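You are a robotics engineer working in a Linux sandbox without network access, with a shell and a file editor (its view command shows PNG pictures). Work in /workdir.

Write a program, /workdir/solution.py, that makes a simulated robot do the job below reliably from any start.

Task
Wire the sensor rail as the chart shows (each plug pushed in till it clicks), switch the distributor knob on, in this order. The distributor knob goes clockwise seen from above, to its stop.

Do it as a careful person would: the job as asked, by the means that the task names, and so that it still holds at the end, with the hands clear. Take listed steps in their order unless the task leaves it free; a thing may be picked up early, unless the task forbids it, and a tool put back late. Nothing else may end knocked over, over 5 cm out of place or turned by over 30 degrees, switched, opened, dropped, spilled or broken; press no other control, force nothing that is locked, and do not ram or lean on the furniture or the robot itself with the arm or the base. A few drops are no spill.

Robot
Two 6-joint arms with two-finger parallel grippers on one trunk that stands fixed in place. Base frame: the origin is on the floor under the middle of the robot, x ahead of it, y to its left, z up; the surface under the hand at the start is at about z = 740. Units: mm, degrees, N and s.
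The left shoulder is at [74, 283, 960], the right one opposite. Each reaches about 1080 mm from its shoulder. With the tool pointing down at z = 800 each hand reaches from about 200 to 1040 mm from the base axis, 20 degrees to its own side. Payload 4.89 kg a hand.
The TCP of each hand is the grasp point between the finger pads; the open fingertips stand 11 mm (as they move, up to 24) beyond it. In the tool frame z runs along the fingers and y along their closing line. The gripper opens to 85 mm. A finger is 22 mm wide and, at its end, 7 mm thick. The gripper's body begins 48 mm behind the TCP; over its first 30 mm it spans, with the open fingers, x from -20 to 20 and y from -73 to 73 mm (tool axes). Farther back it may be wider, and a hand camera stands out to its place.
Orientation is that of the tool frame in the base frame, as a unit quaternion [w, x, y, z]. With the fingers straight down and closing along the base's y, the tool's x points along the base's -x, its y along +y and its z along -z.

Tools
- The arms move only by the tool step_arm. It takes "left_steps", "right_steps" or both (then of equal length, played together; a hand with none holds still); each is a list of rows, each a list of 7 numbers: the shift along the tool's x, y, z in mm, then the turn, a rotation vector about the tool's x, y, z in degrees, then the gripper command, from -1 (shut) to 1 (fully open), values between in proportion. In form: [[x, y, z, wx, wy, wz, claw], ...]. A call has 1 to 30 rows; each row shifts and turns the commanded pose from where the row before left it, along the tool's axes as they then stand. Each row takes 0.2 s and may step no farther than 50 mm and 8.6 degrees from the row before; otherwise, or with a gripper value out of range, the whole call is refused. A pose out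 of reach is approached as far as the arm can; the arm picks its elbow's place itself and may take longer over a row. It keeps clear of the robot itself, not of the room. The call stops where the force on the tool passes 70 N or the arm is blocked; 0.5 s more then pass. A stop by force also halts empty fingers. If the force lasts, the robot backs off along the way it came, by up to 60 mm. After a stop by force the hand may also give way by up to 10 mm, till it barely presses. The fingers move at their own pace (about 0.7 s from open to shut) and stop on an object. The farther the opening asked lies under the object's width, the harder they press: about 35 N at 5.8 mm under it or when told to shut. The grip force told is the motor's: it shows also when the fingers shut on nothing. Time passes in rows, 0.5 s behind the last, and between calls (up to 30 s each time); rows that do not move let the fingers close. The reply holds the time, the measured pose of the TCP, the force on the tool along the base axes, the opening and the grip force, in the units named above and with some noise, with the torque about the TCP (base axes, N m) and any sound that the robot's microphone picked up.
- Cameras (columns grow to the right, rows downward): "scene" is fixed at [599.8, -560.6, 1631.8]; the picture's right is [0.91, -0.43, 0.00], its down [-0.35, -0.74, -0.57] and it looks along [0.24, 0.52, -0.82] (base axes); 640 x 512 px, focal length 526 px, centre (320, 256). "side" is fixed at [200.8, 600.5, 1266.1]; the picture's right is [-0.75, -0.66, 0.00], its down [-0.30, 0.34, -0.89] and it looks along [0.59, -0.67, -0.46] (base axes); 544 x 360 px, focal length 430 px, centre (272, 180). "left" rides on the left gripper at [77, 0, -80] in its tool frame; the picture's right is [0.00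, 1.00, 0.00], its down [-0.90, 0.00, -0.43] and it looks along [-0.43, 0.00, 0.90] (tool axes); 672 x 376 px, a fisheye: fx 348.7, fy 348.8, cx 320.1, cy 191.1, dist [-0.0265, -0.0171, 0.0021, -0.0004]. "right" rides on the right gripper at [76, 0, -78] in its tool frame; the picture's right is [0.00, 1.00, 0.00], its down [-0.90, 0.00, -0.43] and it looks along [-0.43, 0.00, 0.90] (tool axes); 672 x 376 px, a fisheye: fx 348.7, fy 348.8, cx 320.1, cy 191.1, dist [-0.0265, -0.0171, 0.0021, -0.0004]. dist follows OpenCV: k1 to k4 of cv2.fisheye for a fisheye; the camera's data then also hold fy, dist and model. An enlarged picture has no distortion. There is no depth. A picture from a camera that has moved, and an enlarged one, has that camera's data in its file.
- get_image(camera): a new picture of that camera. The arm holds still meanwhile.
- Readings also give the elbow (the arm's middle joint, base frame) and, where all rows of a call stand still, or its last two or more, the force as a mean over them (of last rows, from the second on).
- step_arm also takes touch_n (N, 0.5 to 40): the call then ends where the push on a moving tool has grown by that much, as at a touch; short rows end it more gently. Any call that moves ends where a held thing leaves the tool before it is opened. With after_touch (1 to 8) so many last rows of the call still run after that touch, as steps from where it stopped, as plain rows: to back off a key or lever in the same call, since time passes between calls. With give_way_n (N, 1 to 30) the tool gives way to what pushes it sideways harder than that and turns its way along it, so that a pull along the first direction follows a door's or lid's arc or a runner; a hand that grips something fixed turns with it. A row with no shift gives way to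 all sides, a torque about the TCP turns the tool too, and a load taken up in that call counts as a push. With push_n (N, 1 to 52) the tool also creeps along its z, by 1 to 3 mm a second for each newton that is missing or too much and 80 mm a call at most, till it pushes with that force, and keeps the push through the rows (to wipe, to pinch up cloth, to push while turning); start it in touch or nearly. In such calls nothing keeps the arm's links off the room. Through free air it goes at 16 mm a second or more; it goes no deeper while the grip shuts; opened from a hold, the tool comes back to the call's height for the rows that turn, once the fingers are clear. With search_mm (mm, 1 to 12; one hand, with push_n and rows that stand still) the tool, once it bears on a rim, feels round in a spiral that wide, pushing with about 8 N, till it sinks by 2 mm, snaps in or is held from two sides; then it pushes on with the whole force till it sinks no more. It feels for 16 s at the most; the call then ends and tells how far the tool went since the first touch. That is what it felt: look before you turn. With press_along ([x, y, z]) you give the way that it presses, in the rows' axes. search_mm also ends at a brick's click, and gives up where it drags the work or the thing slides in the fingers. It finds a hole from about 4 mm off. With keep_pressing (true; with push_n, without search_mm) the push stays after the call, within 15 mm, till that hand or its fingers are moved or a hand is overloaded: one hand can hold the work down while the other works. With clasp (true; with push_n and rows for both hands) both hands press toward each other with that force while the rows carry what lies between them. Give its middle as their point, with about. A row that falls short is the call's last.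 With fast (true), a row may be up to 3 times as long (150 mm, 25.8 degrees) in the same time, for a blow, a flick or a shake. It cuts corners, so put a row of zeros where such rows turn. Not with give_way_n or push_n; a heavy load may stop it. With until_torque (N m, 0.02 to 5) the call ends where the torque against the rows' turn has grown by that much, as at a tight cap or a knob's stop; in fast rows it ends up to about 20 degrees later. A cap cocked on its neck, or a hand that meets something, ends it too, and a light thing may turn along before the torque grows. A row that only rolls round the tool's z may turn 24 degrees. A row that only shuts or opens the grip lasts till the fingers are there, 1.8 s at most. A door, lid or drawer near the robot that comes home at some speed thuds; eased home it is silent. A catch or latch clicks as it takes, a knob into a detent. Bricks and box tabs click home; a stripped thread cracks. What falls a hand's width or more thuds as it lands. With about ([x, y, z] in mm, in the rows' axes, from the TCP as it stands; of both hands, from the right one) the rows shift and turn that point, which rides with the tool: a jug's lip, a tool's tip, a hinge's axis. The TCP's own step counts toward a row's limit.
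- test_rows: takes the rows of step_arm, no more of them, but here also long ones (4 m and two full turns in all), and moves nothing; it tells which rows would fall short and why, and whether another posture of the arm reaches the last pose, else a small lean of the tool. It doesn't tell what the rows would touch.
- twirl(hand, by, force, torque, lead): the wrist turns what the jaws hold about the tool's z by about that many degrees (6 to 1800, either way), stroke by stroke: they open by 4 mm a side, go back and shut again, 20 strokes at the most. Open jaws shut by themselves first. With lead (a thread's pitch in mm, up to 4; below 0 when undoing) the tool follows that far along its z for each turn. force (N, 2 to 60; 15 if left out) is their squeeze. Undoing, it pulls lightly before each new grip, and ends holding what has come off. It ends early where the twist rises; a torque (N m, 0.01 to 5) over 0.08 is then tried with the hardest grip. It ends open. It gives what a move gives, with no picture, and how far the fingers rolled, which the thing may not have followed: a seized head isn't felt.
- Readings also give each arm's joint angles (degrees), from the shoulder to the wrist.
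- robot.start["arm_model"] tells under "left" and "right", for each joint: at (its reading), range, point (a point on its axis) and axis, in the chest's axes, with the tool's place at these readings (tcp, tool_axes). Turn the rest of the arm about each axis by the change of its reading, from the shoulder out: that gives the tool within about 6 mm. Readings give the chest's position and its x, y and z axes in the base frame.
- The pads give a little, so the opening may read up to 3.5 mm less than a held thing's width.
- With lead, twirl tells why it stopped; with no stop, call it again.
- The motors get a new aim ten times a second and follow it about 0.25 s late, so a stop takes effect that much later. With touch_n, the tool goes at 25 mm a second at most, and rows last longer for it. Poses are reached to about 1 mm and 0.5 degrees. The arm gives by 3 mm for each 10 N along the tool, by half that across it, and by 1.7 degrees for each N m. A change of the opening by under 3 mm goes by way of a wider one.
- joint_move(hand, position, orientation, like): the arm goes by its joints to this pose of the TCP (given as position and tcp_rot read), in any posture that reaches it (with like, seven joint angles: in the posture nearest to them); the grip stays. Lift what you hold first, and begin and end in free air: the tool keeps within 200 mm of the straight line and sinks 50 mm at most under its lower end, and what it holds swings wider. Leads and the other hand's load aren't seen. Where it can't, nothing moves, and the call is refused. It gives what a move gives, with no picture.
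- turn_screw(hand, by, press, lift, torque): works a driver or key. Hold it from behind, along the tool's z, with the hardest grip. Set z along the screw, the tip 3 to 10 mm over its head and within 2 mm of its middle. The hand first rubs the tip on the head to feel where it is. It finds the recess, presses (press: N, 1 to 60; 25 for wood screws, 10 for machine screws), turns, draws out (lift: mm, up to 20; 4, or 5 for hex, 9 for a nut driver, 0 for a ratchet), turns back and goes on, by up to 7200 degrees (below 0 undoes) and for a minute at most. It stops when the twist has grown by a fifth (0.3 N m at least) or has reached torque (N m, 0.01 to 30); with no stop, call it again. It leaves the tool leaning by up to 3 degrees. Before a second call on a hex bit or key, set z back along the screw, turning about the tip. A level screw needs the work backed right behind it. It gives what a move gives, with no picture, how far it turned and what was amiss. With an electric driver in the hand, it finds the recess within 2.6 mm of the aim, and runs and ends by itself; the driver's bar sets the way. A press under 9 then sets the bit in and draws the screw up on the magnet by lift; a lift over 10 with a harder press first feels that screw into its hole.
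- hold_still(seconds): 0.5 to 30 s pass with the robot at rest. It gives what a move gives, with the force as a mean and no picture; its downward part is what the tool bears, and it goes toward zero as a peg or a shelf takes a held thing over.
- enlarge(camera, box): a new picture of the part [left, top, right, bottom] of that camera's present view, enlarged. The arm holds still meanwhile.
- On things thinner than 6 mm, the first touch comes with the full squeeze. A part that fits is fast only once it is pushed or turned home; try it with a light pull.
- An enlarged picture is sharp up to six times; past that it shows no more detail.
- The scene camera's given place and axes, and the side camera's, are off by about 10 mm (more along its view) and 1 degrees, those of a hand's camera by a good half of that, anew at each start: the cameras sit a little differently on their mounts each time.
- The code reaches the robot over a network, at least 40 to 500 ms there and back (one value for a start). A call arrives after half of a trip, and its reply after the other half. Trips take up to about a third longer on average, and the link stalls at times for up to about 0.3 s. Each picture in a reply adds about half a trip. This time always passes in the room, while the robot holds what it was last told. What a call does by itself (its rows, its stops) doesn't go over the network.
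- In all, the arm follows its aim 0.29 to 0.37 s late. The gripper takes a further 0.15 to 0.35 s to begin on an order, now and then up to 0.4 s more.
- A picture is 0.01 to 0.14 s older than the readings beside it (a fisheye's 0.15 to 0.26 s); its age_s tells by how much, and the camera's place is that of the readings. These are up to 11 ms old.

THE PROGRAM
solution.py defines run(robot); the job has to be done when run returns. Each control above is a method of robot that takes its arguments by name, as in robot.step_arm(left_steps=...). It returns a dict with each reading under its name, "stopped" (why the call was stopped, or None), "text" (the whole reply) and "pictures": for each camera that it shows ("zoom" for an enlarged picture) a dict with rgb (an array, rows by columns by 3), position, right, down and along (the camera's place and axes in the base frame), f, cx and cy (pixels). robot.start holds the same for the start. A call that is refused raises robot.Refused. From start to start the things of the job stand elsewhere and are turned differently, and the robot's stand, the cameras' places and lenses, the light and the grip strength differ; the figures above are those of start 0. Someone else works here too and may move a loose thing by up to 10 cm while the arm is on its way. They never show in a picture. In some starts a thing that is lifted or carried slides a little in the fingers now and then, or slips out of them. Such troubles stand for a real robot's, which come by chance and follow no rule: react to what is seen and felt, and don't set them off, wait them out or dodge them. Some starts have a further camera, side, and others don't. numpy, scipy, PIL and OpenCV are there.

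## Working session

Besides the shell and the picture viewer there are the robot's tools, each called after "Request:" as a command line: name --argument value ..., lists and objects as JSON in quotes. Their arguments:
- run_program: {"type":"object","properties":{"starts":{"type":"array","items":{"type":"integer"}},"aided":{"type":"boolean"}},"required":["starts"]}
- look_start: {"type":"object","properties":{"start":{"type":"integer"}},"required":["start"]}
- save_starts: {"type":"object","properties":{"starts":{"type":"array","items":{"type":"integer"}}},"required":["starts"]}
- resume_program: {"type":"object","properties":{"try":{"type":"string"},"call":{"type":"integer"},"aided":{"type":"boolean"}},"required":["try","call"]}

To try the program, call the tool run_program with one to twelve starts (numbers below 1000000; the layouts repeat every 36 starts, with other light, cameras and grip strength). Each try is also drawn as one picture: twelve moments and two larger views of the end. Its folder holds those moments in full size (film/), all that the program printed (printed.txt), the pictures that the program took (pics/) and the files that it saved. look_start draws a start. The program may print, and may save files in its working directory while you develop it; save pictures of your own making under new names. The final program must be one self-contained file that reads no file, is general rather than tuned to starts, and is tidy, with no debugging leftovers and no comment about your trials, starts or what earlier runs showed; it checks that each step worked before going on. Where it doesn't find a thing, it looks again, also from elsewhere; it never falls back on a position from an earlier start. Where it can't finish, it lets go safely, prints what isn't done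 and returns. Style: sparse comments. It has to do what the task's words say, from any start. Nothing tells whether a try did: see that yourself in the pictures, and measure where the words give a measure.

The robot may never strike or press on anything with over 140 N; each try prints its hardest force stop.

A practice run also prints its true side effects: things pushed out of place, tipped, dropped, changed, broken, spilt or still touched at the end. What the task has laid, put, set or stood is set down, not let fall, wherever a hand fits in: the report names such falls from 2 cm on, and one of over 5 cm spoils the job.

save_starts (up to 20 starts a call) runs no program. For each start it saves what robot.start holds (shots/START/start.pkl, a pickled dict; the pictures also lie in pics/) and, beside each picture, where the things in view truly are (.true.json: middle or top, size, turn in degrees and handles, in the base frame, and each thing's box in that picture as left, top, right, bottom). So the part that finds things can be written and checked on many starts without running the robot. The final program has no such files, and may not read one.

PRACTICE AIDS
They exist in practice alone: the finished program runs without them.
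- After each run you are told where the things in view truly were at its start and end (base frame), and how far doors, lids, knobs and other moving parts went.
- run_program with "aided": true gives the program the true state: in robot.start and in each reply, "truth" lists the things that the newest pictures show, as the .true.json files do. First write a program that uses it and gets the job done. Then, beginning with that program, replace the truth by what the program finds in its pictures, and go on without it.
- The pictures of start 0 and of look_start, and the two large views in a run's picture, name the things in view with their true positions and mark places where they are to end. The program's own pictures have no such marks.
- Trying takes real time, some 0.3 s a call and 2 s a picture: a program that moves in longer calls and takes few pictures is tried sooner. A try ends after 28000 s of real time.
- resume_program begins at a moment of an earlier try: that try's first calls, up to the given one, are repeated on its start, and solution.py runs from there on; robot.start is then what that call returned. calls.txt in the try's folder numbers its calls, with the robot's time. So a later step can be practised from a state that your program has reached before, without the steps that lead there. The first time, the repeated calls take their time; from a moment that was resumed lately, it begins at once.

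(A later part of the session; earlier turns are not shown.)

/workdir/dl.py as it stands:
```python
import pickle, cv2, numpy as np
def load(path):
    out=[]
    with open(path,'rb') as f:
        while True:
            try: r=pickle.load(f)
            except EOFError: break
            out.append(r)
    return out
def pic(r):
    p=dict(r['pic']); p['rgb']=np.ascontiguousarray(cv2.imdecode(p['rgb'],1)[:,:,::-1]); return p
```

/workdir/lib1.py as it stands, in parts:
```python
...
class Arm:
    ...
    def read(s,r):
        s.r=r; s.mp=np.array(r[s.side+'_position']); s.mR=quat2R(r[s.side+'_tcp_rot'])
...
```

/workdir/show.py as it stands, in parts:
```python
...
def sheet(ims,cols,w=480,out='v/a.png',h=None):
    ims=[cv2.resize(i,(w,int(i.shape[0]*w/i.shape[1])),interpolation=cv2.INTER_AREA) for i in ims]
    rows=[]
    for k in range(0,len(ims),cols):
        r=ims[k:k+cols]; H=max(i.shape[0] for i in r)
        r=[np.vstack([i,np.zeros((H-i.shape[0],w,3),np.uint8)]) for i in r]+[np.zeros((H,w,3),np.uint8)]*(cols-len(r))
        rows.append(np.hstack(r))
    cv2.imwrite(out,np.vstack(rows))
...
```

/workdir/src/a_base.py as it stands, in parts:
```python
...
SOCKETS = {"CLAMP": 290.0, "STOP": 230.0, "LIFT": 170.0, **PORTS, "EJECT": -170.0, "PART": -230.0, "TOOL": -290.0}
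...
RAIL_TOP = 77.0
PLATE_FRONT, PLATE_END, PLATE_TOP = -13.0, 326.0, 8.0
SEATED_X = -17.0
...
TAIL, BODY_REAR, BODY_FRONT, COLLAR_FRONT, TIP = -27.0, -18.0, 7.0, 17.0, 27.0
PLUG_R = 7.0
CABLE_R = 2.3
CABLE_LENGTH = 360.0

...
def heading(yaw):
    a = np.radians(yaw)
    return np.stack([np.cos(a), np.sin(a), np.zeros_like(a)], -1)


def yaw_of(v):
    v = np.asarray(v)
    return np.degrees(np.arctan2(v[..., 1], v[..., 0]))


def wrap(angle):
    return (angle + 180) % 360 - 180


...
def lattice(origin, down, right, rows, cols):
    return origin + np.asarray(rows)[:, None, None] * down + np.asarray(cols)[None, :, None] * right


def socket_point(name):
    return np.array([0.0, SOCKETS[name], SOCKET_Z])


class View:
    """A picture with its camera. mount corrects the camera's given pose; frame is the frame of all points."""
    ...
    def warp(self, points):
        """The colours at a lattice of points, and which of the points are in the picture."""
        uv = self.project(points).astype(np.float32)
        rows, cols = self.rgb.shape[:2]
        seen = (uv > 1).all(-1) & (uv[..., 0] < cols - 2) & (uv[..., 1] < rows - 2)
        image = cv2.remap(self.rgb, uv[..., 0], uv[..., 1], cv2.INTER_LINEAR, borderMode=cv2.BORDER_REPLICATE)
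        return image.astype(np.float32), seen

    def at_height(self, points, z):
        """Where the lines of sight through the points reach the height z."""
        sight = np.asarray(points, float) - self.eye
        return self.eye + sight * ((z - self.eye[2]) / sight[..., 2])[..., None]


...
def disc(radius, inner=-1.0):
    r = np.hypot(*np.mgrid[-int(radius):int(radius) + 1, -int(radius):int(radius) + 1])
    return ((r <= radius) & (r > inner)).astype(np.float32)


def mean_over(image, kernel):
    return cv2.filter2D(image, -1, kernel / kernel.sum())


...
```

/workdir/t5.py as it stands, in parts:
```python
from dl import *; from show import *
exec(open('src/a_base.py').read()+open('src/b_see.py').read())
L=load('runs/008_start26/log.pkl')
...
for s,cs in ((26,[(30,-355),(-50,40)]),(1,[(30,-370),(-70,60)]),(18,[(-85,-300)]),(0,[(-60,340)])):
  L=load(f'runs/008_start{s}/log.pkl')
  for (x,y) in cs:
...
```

View /workdir/v/a.png

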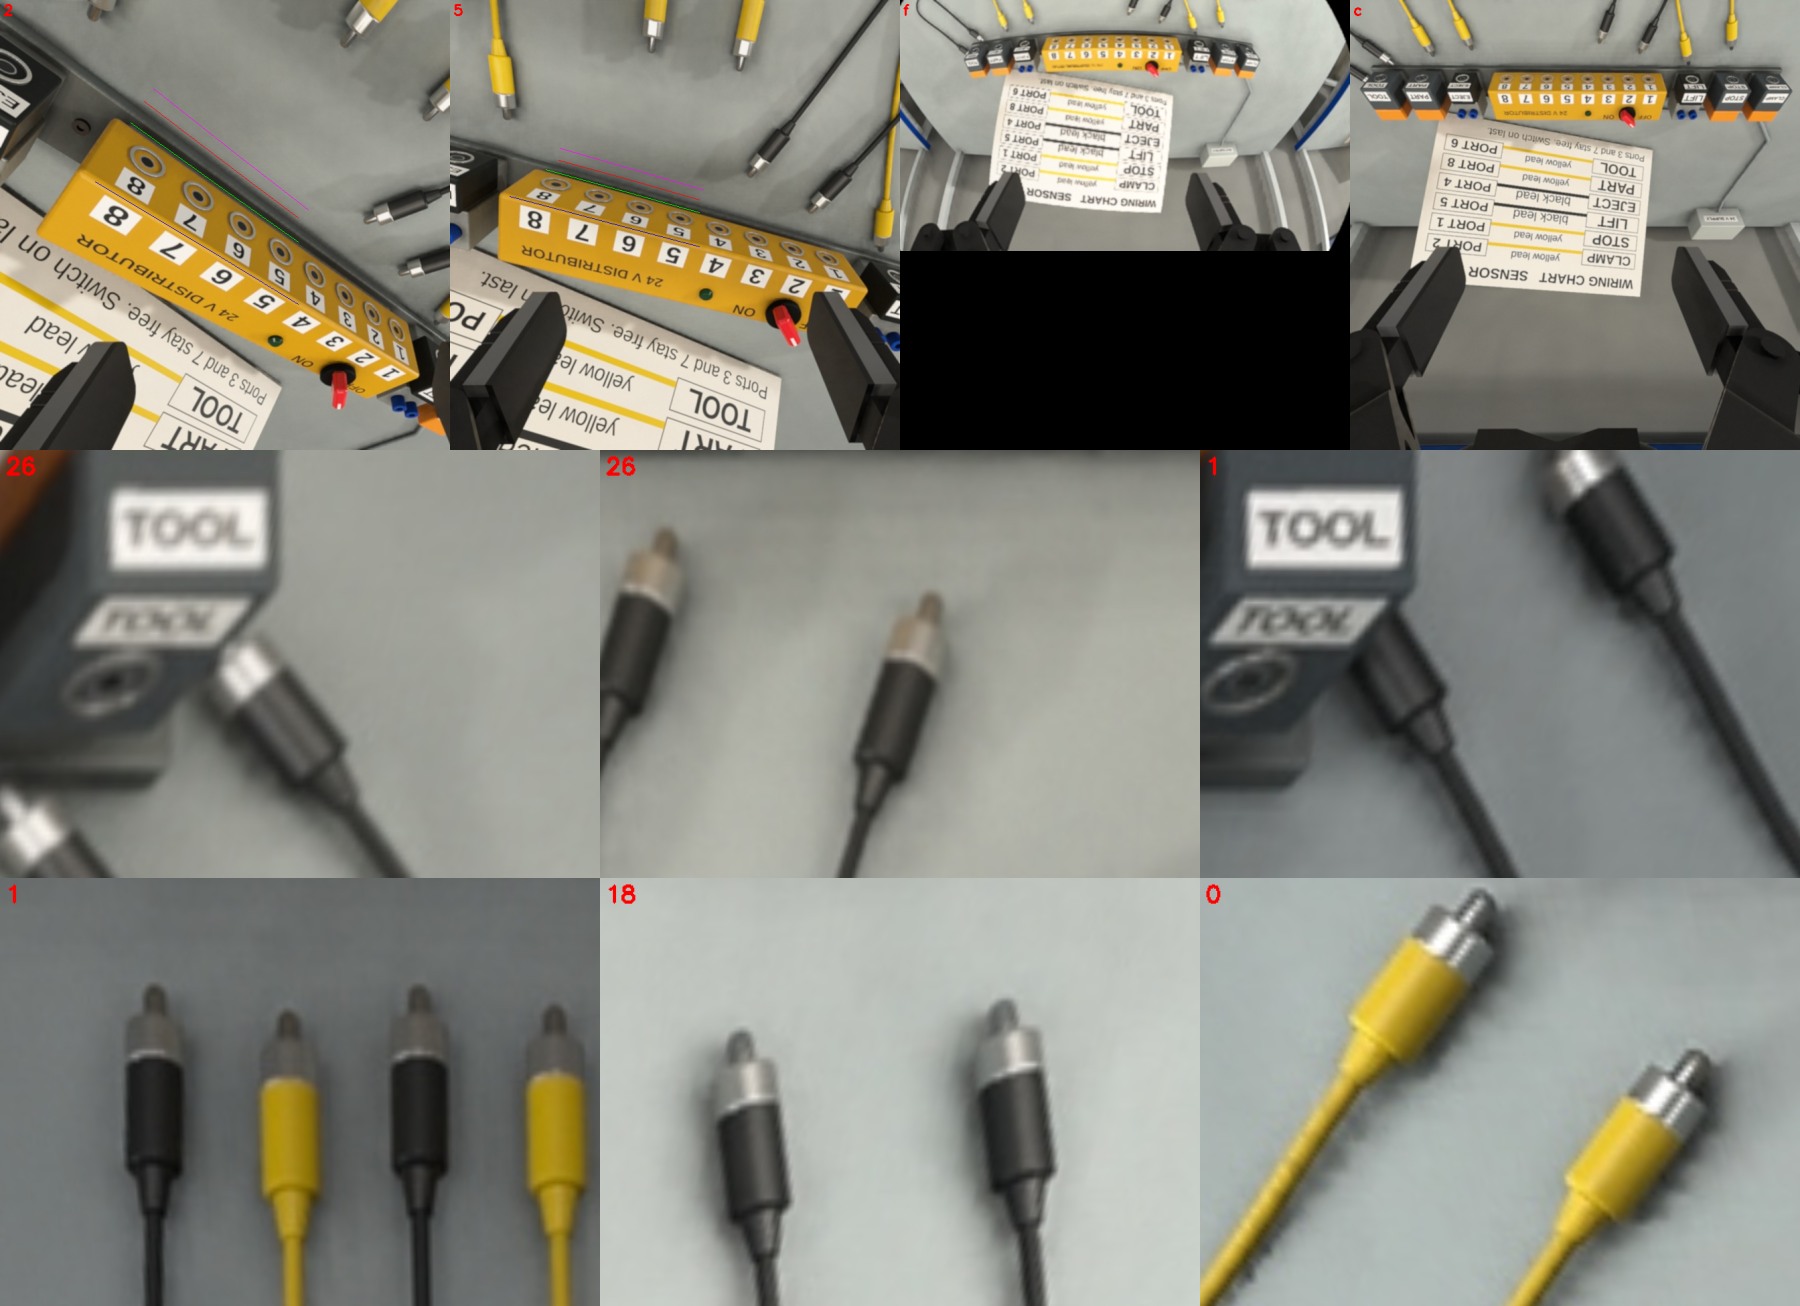

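```bash
cd /workdir; python - <<'E'
s=open('/workdir/src/a_base.py').read()
s=s.replace("PLATE_FRONT, PLATE_END, PLATE_TOP = -13.0, 326.0, 8.0","PLATE_END, PLATE_TOP = 326.0, 25.0").replace("CABLE_LENGTH = 360.0","CABLE_LENGTH = 382.0")
open('/workdir/src/a_base.py','w').write(s)
E
cat > src/b_see.py <<'E'


def sample(image, cells):
    flat = np.reshape(cells, (-1, 2)).T
    return map_coordinates(image, flat, order=1, mode="nearest").reshape(np.shape(cells)[:-1])


def rail_blocks():
    """The rail as boxes, each given by its spans in x, y and z."""
    blocks = [((1, 55), (-PLATE_END, PLATE_END), (0, PLATE_TOP)), ((0, 55), (-126, 126), (PLATE_TOP, RAIL_TOP))]
    return blocks + [((0, 55), (y - 19, y + 19), (PLATE_TOP, RAIL_TOP)) for y in SOCKETS.values() if abs(y) > 126]


class TopView:
    """Pictures from one viewpoint, laid flat on the table: how yellow and how black each place is."""

    def __init__(self, views, xs, ys, pitch=1.0, height=4.0):
        self.view, self.pitch, self.height = views[0], pitch, height
        self.corner = np.array([xs[0], ys[0]], float)
        self.ground = lattice(height * Z, X, Y, np.arange(*xs, pitch), np.arange(*ys, pitch))
        hidden = np.zeros(self.ground.shape[:2], np.uint8)
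        for spans in rail_blocks() + [((30, 400), (-PLATE_END, PLATE_END), (0, 1))]:
            outline = self.cells(list(itertools.product(*spans)))[:, ::-1]
            cv2.fillConvexPoly(hidden, cv2.convexHull(outline.round().astype(np.int32)), 1)
        hidden = cv2.dilate(hidden, disc(1.5 / pitch).astype(np.uint8))
        self.known = np.zeros(hidden.shape, np.float32)
        self.colour = {"yellow": self.known.copy(), "black": self.known.copy()}
        self.image = np.zeros(self.ground.shape, np.float32)
        for view in views:
            image, seen = view.warp(self.ground)
            seen &= hidden == 0
            light = image[seen & (self.ground[..., 0] > -280)]
            if len(light) < 100:
                continue
            image /= np.median(light[light.sum(1) >= np.median(light.sum(1))], axis=0)
            value = image.max(-1)
            tint = (image[..., 0] + image[..., 1]) / 2 - image[..., 2]
            plain = np.where(seen & (tint < 0.25 * value), 150 * value, 130).clip(0, 255).astype(np.uint8)
            small = cv2.resize(plain, None, fx=pitch / 2, fy=pitch / 2, interpolation=cv2.INTER_AREA)
            backdrop = cv2.resize(cv2.medianBlur(small, 23), value.shape[::-1]).astype(np.float32) / 150 + 0.01
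            yellow = tint / (0.7 * value + 0.3 * backdrop + 0.05)
            self.colour["yellow"][seen] = np.clip((yellow - 0.15) / 0.4, 0, 1)[seen]
            self.colour["black"][seen] = np.clip((0.75 - value / backdrop) / 0.4, 0, 1)[seen]
            self.known[seen] = np.clip(backdrop / 0.25 - 1, 0, 1)[seen]
            self.image[seen] = image[seen]
        self.colour["black"] *= 1 - self.colour["yellow"]

    def cells(self, points):
        return (self.view.at_height(points, self.height)[..., :2] - self.corner) / self.pitch

    def at(self, image, points):
        return sample(image, self.cells(points))


@dataclass(eq=False)
class Plug:
    colour: str
    position: np.ndarray
    yaw: float
    score: float = 1.0
    socket: str = None

    def along(self, u):
        return self.position + np.multiply.outer(u, heading(self.yaw))


def seated_plug(colour, socket):
    return Plug(colour, socket_point(socket) + SEATED_X * X, 0.0, socket=socket)


def plug_likeness(top, shade, positions, yaws):
    """How much the colour map looks like a plug with its cable at each of these poses, up to about 1."""
    ahead, left = heading(yaws)[..., None, :], heading(yaws + 90)[..., None, :]

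    def patch(us, vs):
        u, v = np.array(list(itertools.product(us, vs)), float).T[..., None]
        return top.at(shade, positions[..., None, :] + u * ahead + v * left).mean(-1)

    body = np.array([patch(us, (side * 2, side * 5)) for us in ((-16, -12, -8), (-3, 1, 5)) for side in (-1, 1)])
    flanks = np.array([patch((-16, -9, -2, 5), (side * 11,)) for side in (-1, 1)])
    shoulders = np.array([patch((-23, -27, -31), (side * 7,)) for side in (-1, 1)])
    cable = patch((-22, -26, -31, -36), (0,))
    collar, beyond = patch((11, 15), (-4, 0, 4)), patch((32, 37), (0,))
    clutter = 0.4 * flanks.min(0) + 0.3 * flanks.mean(0) + 0.4 * shoulders.min(0) + 0.1 * shoulders.mean(0)
    return 0.4 * body.min(0) + 0.35 * body.mean(0) + 0.25 * cable - clutter - 0.3 * collar - 0.1 * beyond


def find_plugs(top, colour, floor=0.3):
    """The plugs of one colour that lie on the table, the clearest first."""
    shade = cv2.GaussianBlur(top.colour[colour], None, 0.8 / top.pitch)
    every = slice(None, None, round(2 / top.pitch))
    thick = (mean_over(shade * top.known, disc(5.5 / top.pitch)) > 0.4)[every, every]
    bodies = top.view.at_height(top.ground[every, every][thick], PLUG_R)
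    bodies = bodies[np.argsort(-top.at(mean_over(shade, disc(6 / top.pitch)), bodies))[:2500]]
    yaws = np.arange(-180, 180, 12.0)
    middles = bodies[:, None] - BODY_MIDDLE * heading(yaws)
    scores = plug_likeness(top, shade, middles, np.broadcast_to(yaws, middles.shape[:2]))
    plugs = []
    for i in np.argsort(-scores.max(1)):
        k = scores[i].argmax()
        if scores[i, k] > floor and all(np.linalg.norm(bodies[i] - p.along(BODY_MIDDLE)) > 12.5 for p in plugs):
            plugs.append(Plug(colour, middles[i, k], yaws[k], scores[i, k]))
    return plugs


def trace(top, plug, ends, stride=4.0, beam=250):
    """Follow the cable from a plug by a beam search. Returns {end: (cost, path)} for the ends that it reaches."""
    own = cv2.GaussianBlur(top.colour[plug.colour], None, 1.2 / top.pitch)
    other = cv2.dilate(sum(top.colour.values()) - top.colour[plug.colour], disc(1 / top.pitch).astype(np.uint8))
    miss = np.minimum(np.clip(1 - own / 0.85, 0, 1) ** 2, 1 - 0.75 * np.maximum(other, 1 - top.known))
    ends = [end for end in ends if end is not plug and end.colour == plug.colour]
    tails, necks = (top.cells([p.along(u) for p in ends + [plug]]) * top.pitch for u in (TAIL, BODY_REAR))
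    inward = yaw_of(necks - tails)
    angle = np.radians(inward[-1] + np.array([165, 172, 180, 188, 195]))
    place, bend, cost = np.tile(tails[-1], (5, 1)), np.zeros(5), np.zeros(5)
    bends = np.radians([-24, -16, -11, -7, -3, 0, 3, 7, 11, 16, 24])
    history, arrivals = [], {}
    for step in range(1, int(1.12 * CABLE_LENGTH / stride)):
        parent = np.repeat(np.arange(len(cost)), len(bends))
        new_bend = np.tile(bends, len(cost))
        angle = angle[parent] + new_bend
        place = place[parent] + stride * np.stack([np.cos(angle), np.sin(angle)], -1)
        cost = cost[parent] + 15 * (new_bend - bend[parent]) ** 2 + 2 * new_bend ** 2
        cost += 2 * sample(miss, place / top.pitch)
        order = np.argsort(cost)
        key = np.column_stack([place[order] / 2, angle[order] / 0.12]).round() @ [1e7, 1e3, 1]
        keep = order[np.sort(np.unique(key, return_index=True)[1])[:beam]]
        place, angle, cost = place[keep], angle[keep], cost[keep]
        bend = 0.6 * bend[parent[keep]] + 0.4 * new_bend[keep]
        history.append((place, parent[keep]))
        surplus = step * stride - CABLE_LENGTH
        if surplus < -90:
            continue
        for end, tail, way_in in zip(ends, tails, inward):
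            total = cost + (np.linalg.norm(place - tail, axis=1) / 3) ** 2 + (surplus / 9) ** 2
            total += (wrap(np.degrees(angle) - way_in) / 20) ** 2
            if total.min() < arrivals.get(end, (60,))[0]:
                arrivals[end] = (total.min(), step, total.argmin())
    found = {}
    for end, (total, steps, index) in arrivals.items():
        path = []
        for places, parents in history[steps - 1::-1]:
            path.append(places[index])
            index = parents[index]
        path = np.array([tails[-1]] + path[::-1]) + top.corner
        found[end] = (total, np.column_stack([path, np.full(len(path), top.height)]))
    return found
E
sed -i 's/^PLUG_R = 7.0/BODY_MIDDLE = -5.5\nPLUG_R = 7.0/' src/a_base.py
cat > t4.py <<'E'
from dl import *; from show import *
import time
exec(open('src/a_base.py').read()+open('src/b_see.py').read())
ims=[]
for s in (0,1,18,26):
    L=load(f'runs/008_start{s}/log.pkl')
    t=time.time()
    top=TopView([View(pic(r),r['mount'],r['frame']) for r in (L[-5],L[-3],L[-4])],(-420,90),(-600,600))
    P=find_plugs(top,'yellow',0.2)[:11]+find_plugs(top,'black',0.2)[:8]
    print(s,' '.join(f'{p.colour[0]}{p.score:.2f}' for p in P),round(time.time()-t,1))
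    im=np.dstack([top.colour['yellow'],top.colour['black'],0.3*(1-top.known)])*255
    im=np.ascontiguousarray(im.astype(np.uint8))
    P=[p for p in P if p.score>0.4]
    for i,p in enumerate(P):
        a,b=top.cells(p.along(np.array([-18.,27])))[:,::-1].round().astype(int)
        cv2.arrowedLine(im,tuple(map(int,a)),tuple(map(int,b)),(255,255,255),1)
        f=trace(top,p,P)
        f=sorted(f.items(),key=lambda kv:kv[1][0])[:2]
        print(i,'>',' '.join(f'{P.index(e)}:{c:.0f}/{len(pa)*4-4}' for e,(c,pa) in f),end=' | ')
        if f: cv2.polylines(im,[top.cells(f[0][1][1])[:,::-1].round().astype(np.int32)],False,(0,0,255),1)
    print(round(time.time()-t,1))
    ims.append(lab(im[::-1,::-1],s))
sheet(ims,2,w=900)
E
python t4.py
```

```text
0 y0.98 y0.98 y0.98 y0.97 y0.97 y0.95 y0.95 y0.94 y0.56 y0.50 y0.49 b0.74 b0.70 b0.66 b0.64 b0.43 b0.41 b0.40 b0.40 7.1
0 > 7:2/384 | 1 > 5:3/380 6:54/320 | 2 > 6:3/380 10:56/416 | 3 > 4:2/376 | 4 > 3:3/380 | 5 > 1:2/380 9:49/324 | 6 > 2:3/384 1:56/320 | 7 > 0:3/384 | 8 >  | 9 > 2:8/376 5:51/324 | 10 >  | 11 > 13:3/380 | 12 > 14:14/384 | 13 > 11:3/380 15:56/408 | 14 > 12:15/384 | 15 >  | 16 >  | 17 >  | 10.4
1 y0.98 y0.98 y0.98 y0.97 y0.97 y0.96 y0.93 y0.54 y0.46 y0.45 y0.45 b0.92 b0.87 b0.67 b0.60 b0.44 b0.41 b0.40 b0.39 4.5
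0 > 2:2/384 | 1 > 3:3/384 | 2 > 0:2/384 9:57/412 | 3 > 1:3/384 10:59/416 | 4 > 5:2/380 8:60/408 | 5 > 4:3/380 | 6 >  | 7 >  | 8 >  | 9 >  | 10 >  | 11 > 12:3/384 | 12 > 11:3/384 16:55/416 | 13 > 14:3/376 17:50/420 | 14 > 13:2/376 | 15 >  | 16 >  | 17 >  | 8.4
18 y0.97 y0.96 y0.95 y0.91 y0.91 y0.90 y0.90 y0.90 y0.66 y0.54 y0.54 b0.84 b0.81 b0.75 b0.74 b0.73 b0.73 b0.70 b0.67 5.3
0 > 1:3/384 | 1 > 0:3/380 | 2 > 6:3/384 7:7/396 | 3 > 7:3/384 6:6/368 | 4 > 5:3/388 0:56/320 | 5 > 4:3/388 | 6 > 2:2/384 3:5/372 | 7 > 3:3/388 6:17/352 | 8 >  | 9 >  | 10 >  | 11 > 12:5/384 | 12 > 11:5/384 | 13 > 17:2/384 | 14 >  | 15 >  | 16 >  | 17 > 13:3/384 | 18 >  | 8.1
26 y0.96 y0.95 y0.95 y0.95 y0.93 y0.92 y0.90 y0.89 y0.50 y0.50 y0.49 b0.78 b0.77 b0.59 b0.46 b0.44 b0.42 b0.41 b0.39 5.9
0 > 2:3/384 | 1 > 3:4/388 | 2 > 0:2/384 | 3 > 1:4/384 | 4 > 5:3/384 | 5 > 4:2/388 | 6 > 7:3/384 | 7 > 6:3/384 | 8 >  | 9 >  | 10 >  | 11 > 12:7/380 | 12 > 11:6/384 | 13 > 14:6/368 15:12/356 | 14 > 13:6/368 16:12/356 | 15 > 13:12/356 16:23/344 | 16 > 14:11/356 15:22/344 | 17 >  | 9.8
```

View /workdir/v/a.png

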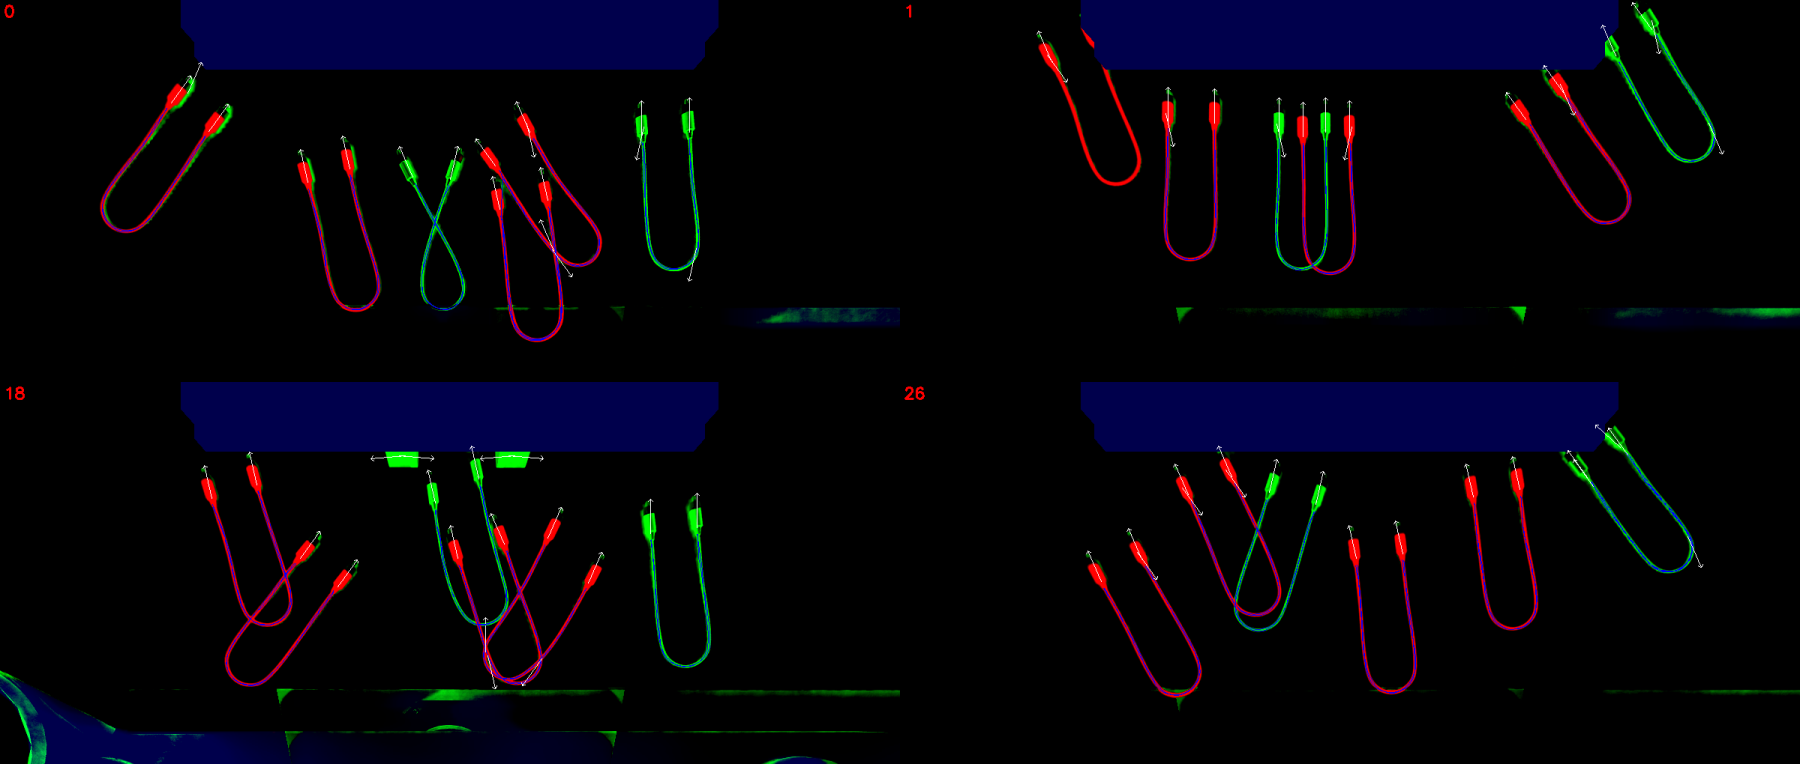

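```bash
cd /workdir; ls runs/007_start0 runs/006_start0; grep -n -i -B2 -A22 "knob" runs/007_start0/*.py runs/006_start0/*.py 2>/dev/null | tail -60; tail -25 runs/007_start0/printed.txt | cut -c1-220
```

```text
runs/006_start0:
calls.txt
film
film.png
log.pkl
pics
printed.txt
solution.py

runs/007_start0:
calls.txt
film
film.png
log.pkl
pics
printed.txt
solution.py
runs/007_start0/solution.py-91-        return K+[0,0,h+2]-Rt[:,2]*24,Rt
runs/007_start0/solution.py-92-    L.go([720,100,950],tool_R(0,0))
runs/007_start0/solution.py:93:    L.go(*pose(0,80),open=26,still=2); L.snap('knob',[220,60,420,260])
runs/007_start0/solution.py:94:    L.go(*pose(45,50),still=2); L.snap('knob',[220,80,420,280])
runs/007_start0/solution.py:95:    L.go(*pose(45,0),step=5,touch_n=6,still=2); L.snap('knob',[220,160,420,360])
runs/007_start0/solution.py:96:    L.go(L.p,open=12);L.go(L.p,open=7); L.snap('knob',[220,160,420,360])
runs/007_start0/solution.py-97-    for yaw in range(39,-70,-6):
runs/007_start0/solution.py-98-        r=L.go(*pose(yaw),still=2); print(yaw)
runs/007_start0/solution.py-99-        if r['stopped'] or abs(r['left_wrist_torque'][2])>1.0: break
runs/007_start0/solution.py:100:    L.snap('knob',[220,160,420,360])
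runs/007_start0/solution.py:101:    L.go(*pose(yaw+8),still=2); L.go(L.p,open=26); L.go(*pose(yaw+8,50)); L.go(*pose(0,80),still=2); L.snap('knob',[220,60,420,260])
-3
left go [870.8  26.8 849.6] -> [872.5  26.4 852.1] F [4.6, -5.1, 4.0] T [0.01, -0.06, 0.03] open 9.7 15.9 None 43.5 []
-9
left go [870.8  26.8 849.6] -> [872.4  26.5 852.1] F [5.4, -4.8, 3.5] T [0.02, -0.11, 0.01] open 9.3 14.4 None 45.0 []
-15
left go [870.8  26.8 849.6] -> [872.3  26.4 852.1] F [6.1, -4.6, 3.7] T [-0.02, -0.09, 0.03] open 8.8 13.9 None 46.5 ['heard: click']
-21
left go [870.8  26.8 849.6] -> [872.3  26.4 852. ] F [5.2, -5.0, 3.9] T [-0.16, -0.09, 0.0] open 8.8 13.7 None 48.0 []
-27
left go [870.8  26.8 849.6] -> [872.3  26.4 851.9] F [4.4, -4.7, 3.6] T [-0.28, -0.11, -0.02] open 9.2 14.2 None 49.5 []
-33
left go [870.8  26.8 849.6] -> [872.3  26.5 851.9] F [5.1, -4.3, 4.2] T [-0.28, -0.05, -0.03] open 9.2 15.0 None 51.0 []
-39
left go [870.8  26.8 849.6] -> [872.3  26.6 851.7] F [5.0, -5.0, 4.2] T [-0.19, 0.07, 0.03] open 9.7 15.5 None 52.6 []
-45
left go [870.8  26.8 849.6] -> [872.   26.7 851.5] F [4.8, -4.4, 4.2] T [-0.19, 0.36, 0.46] open 11.0 21.6 None 54.1 []
-51
left go [870.8  26.8 849.6] -> [871.8  27.  851.4] F [0.6, -3.2, 3.6] T [-0.28, 0.46, 0.78] open 13.4 34.8 None 56.3 []
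-57
left go [870.8  26.8 849.6] -> [871.4  27.6 851.6] F [-1.5, -1.1, 2.2] T [-0.66, -0.13, 1.17] open 16.1 34.8 None 57.8 []
-63
left go [870.8  26.8 849.6] -> [871.2  27.8 851.3] F [0.3, 0.0, 5.4] T [-0.04, 0.59, 0.55] open 12.6 27.1 None 60.3 []
left go [870.8  26.8 849.6] -> [871.2  27.7 851.2] F [0.1, 0.6, 1.0] T [0.0, -0.02, -0.02] open 26.5 0.1 None 62.3 []
left go [870.8  26.8 899.6] -> [872.   28.  899.3] F [0.1, -0.5, -0.3] T [0.03, -0.02, 0.0] open 26.5 0.1 None 63.6 []
left go [870.8  26.8 929.6] -> [871.3  27.5 929.7] F [-0.7, -0.9, -1.0] T [-0.01, -0.03, -0.01] open 26.5 0.0 None 66.3 []
```

```bash
cd /workdir; sed -n 84,92p runs/007_start0/solution.py; grep -n "touch_n" runs/005_start0/solution.py | head; grep -n -B3 -A2 "snap'" runs/005_start0/printed.txt | cut -c1-200 | head -30; python - <<'E'
import pickle
s=pickle.load(open('shots/0/start.pkl','rb'))
print(s['arm_model']['left']['range'], s['arm_model']['left']['at'])
E
```

```text
    for op in (22,30):
        L.go(p,Rt,open=op,still=3); L.snap('g',zoom_at(L.mp-L.mR[:,2]*55,60),'scene')
    Rt=Rt@Rot.from_euler('z',90,degrees=True).as_matrix()
    L.go(p,Rt,still=3); L.snap('g',zoom_at(L.mp-L.mR[:,2]*55,70),'scene')
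    K=O+RR@[35,75,39]
    def pose(yaw,h=0):
        Rt=Rot.from_euler('Z',-26,degrees=True).as_matrix()@Rot.from_euler('Y',-12,degrees=True).as_matrix()@Rot.from_euler('Z',26+yaw,degrees=True).as_matrix()@DOWN
        return K+[0,0,h+2]-Rt[:,2]*24,Rt
    L.go([720,100,950],tool_R(0,0))
81:    L.go([640,250,780]); L.go([640,250,755],step=1,touch_n=4,still=2)
84:    L.go([640,250,780]); L.go([640,250,755],step=1,touch_n=4,still=2)
96:        L.go(p+[0,0,15]); L.go(p,step=1.5,touch_n=5,still=1); L.snap('down',[245,180,395,330])
36-   tip [ 4.8  0.3 -1.2]
37-left go [813.5 180.2 804.6] -> [810.  179.7 803.5] F [-9.2, 0.7, 1.4] T [0.0, 0.09, 0.07] open 13.6 35.3 None 53.7 []
38-   tip [ 6.7  0.1 -1.2]
39:left go [815.  180.2 804.6] -> [812.1 179.8 803.5] F [-8.8, 1.2, 2.3] T [0.01, 0.09, 0.02] open 13.6 34.6 None 55.1 ['heard: snap']
40-   tip [ 8.8  0.2 -1.2]
41-left go [816.5 180.2 804.6] -> [812.4 179.6 803.6] F [-13.9, 3.8, 1.4] T [0.08, 0.23, 0.11] open 13.6 35.0 None 56.6 []
--
96-   tip [ 4.3 -0.9  0.2]
97-left go [817.9  55.1 803.8] -> [814.6  55.  804.8] F [-8.8, -0.7, 0.3] T [-0.03, 0.15, -0.03] open 13.9 34.7 None 113.5 []
98-   tip [ 6.3 -0.9  0.2]
99:left go [819.4  55.1 803.8] -> [816.7  55.1 804.9] F [-9.4, -1.9, -0.3] T [-0.03, 0.18, -0.07] open 13.9 34.8 None 115.0 ['heard: snap']
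100-   tip [ 8.4 -0.9  0.3]
101-left go [820.9  55.1 803.8] -> [817.2  55.1 804.8] F [-9.8, -0.6, 1.3] T [-0.04, 0.16, -0.04] open 13.9 35.6 None 116.5 []
[[-170.0, 170.0], [-95.0, 112.0], [0.0, 0.0], [2.0, 164.0], [-66.0, 273.0], [-170.0, 170.0], [-175.0, 175.0]] [-5.91, 5.36, 0.0, 86.57, 91.93, 89.98, -5.92]
```

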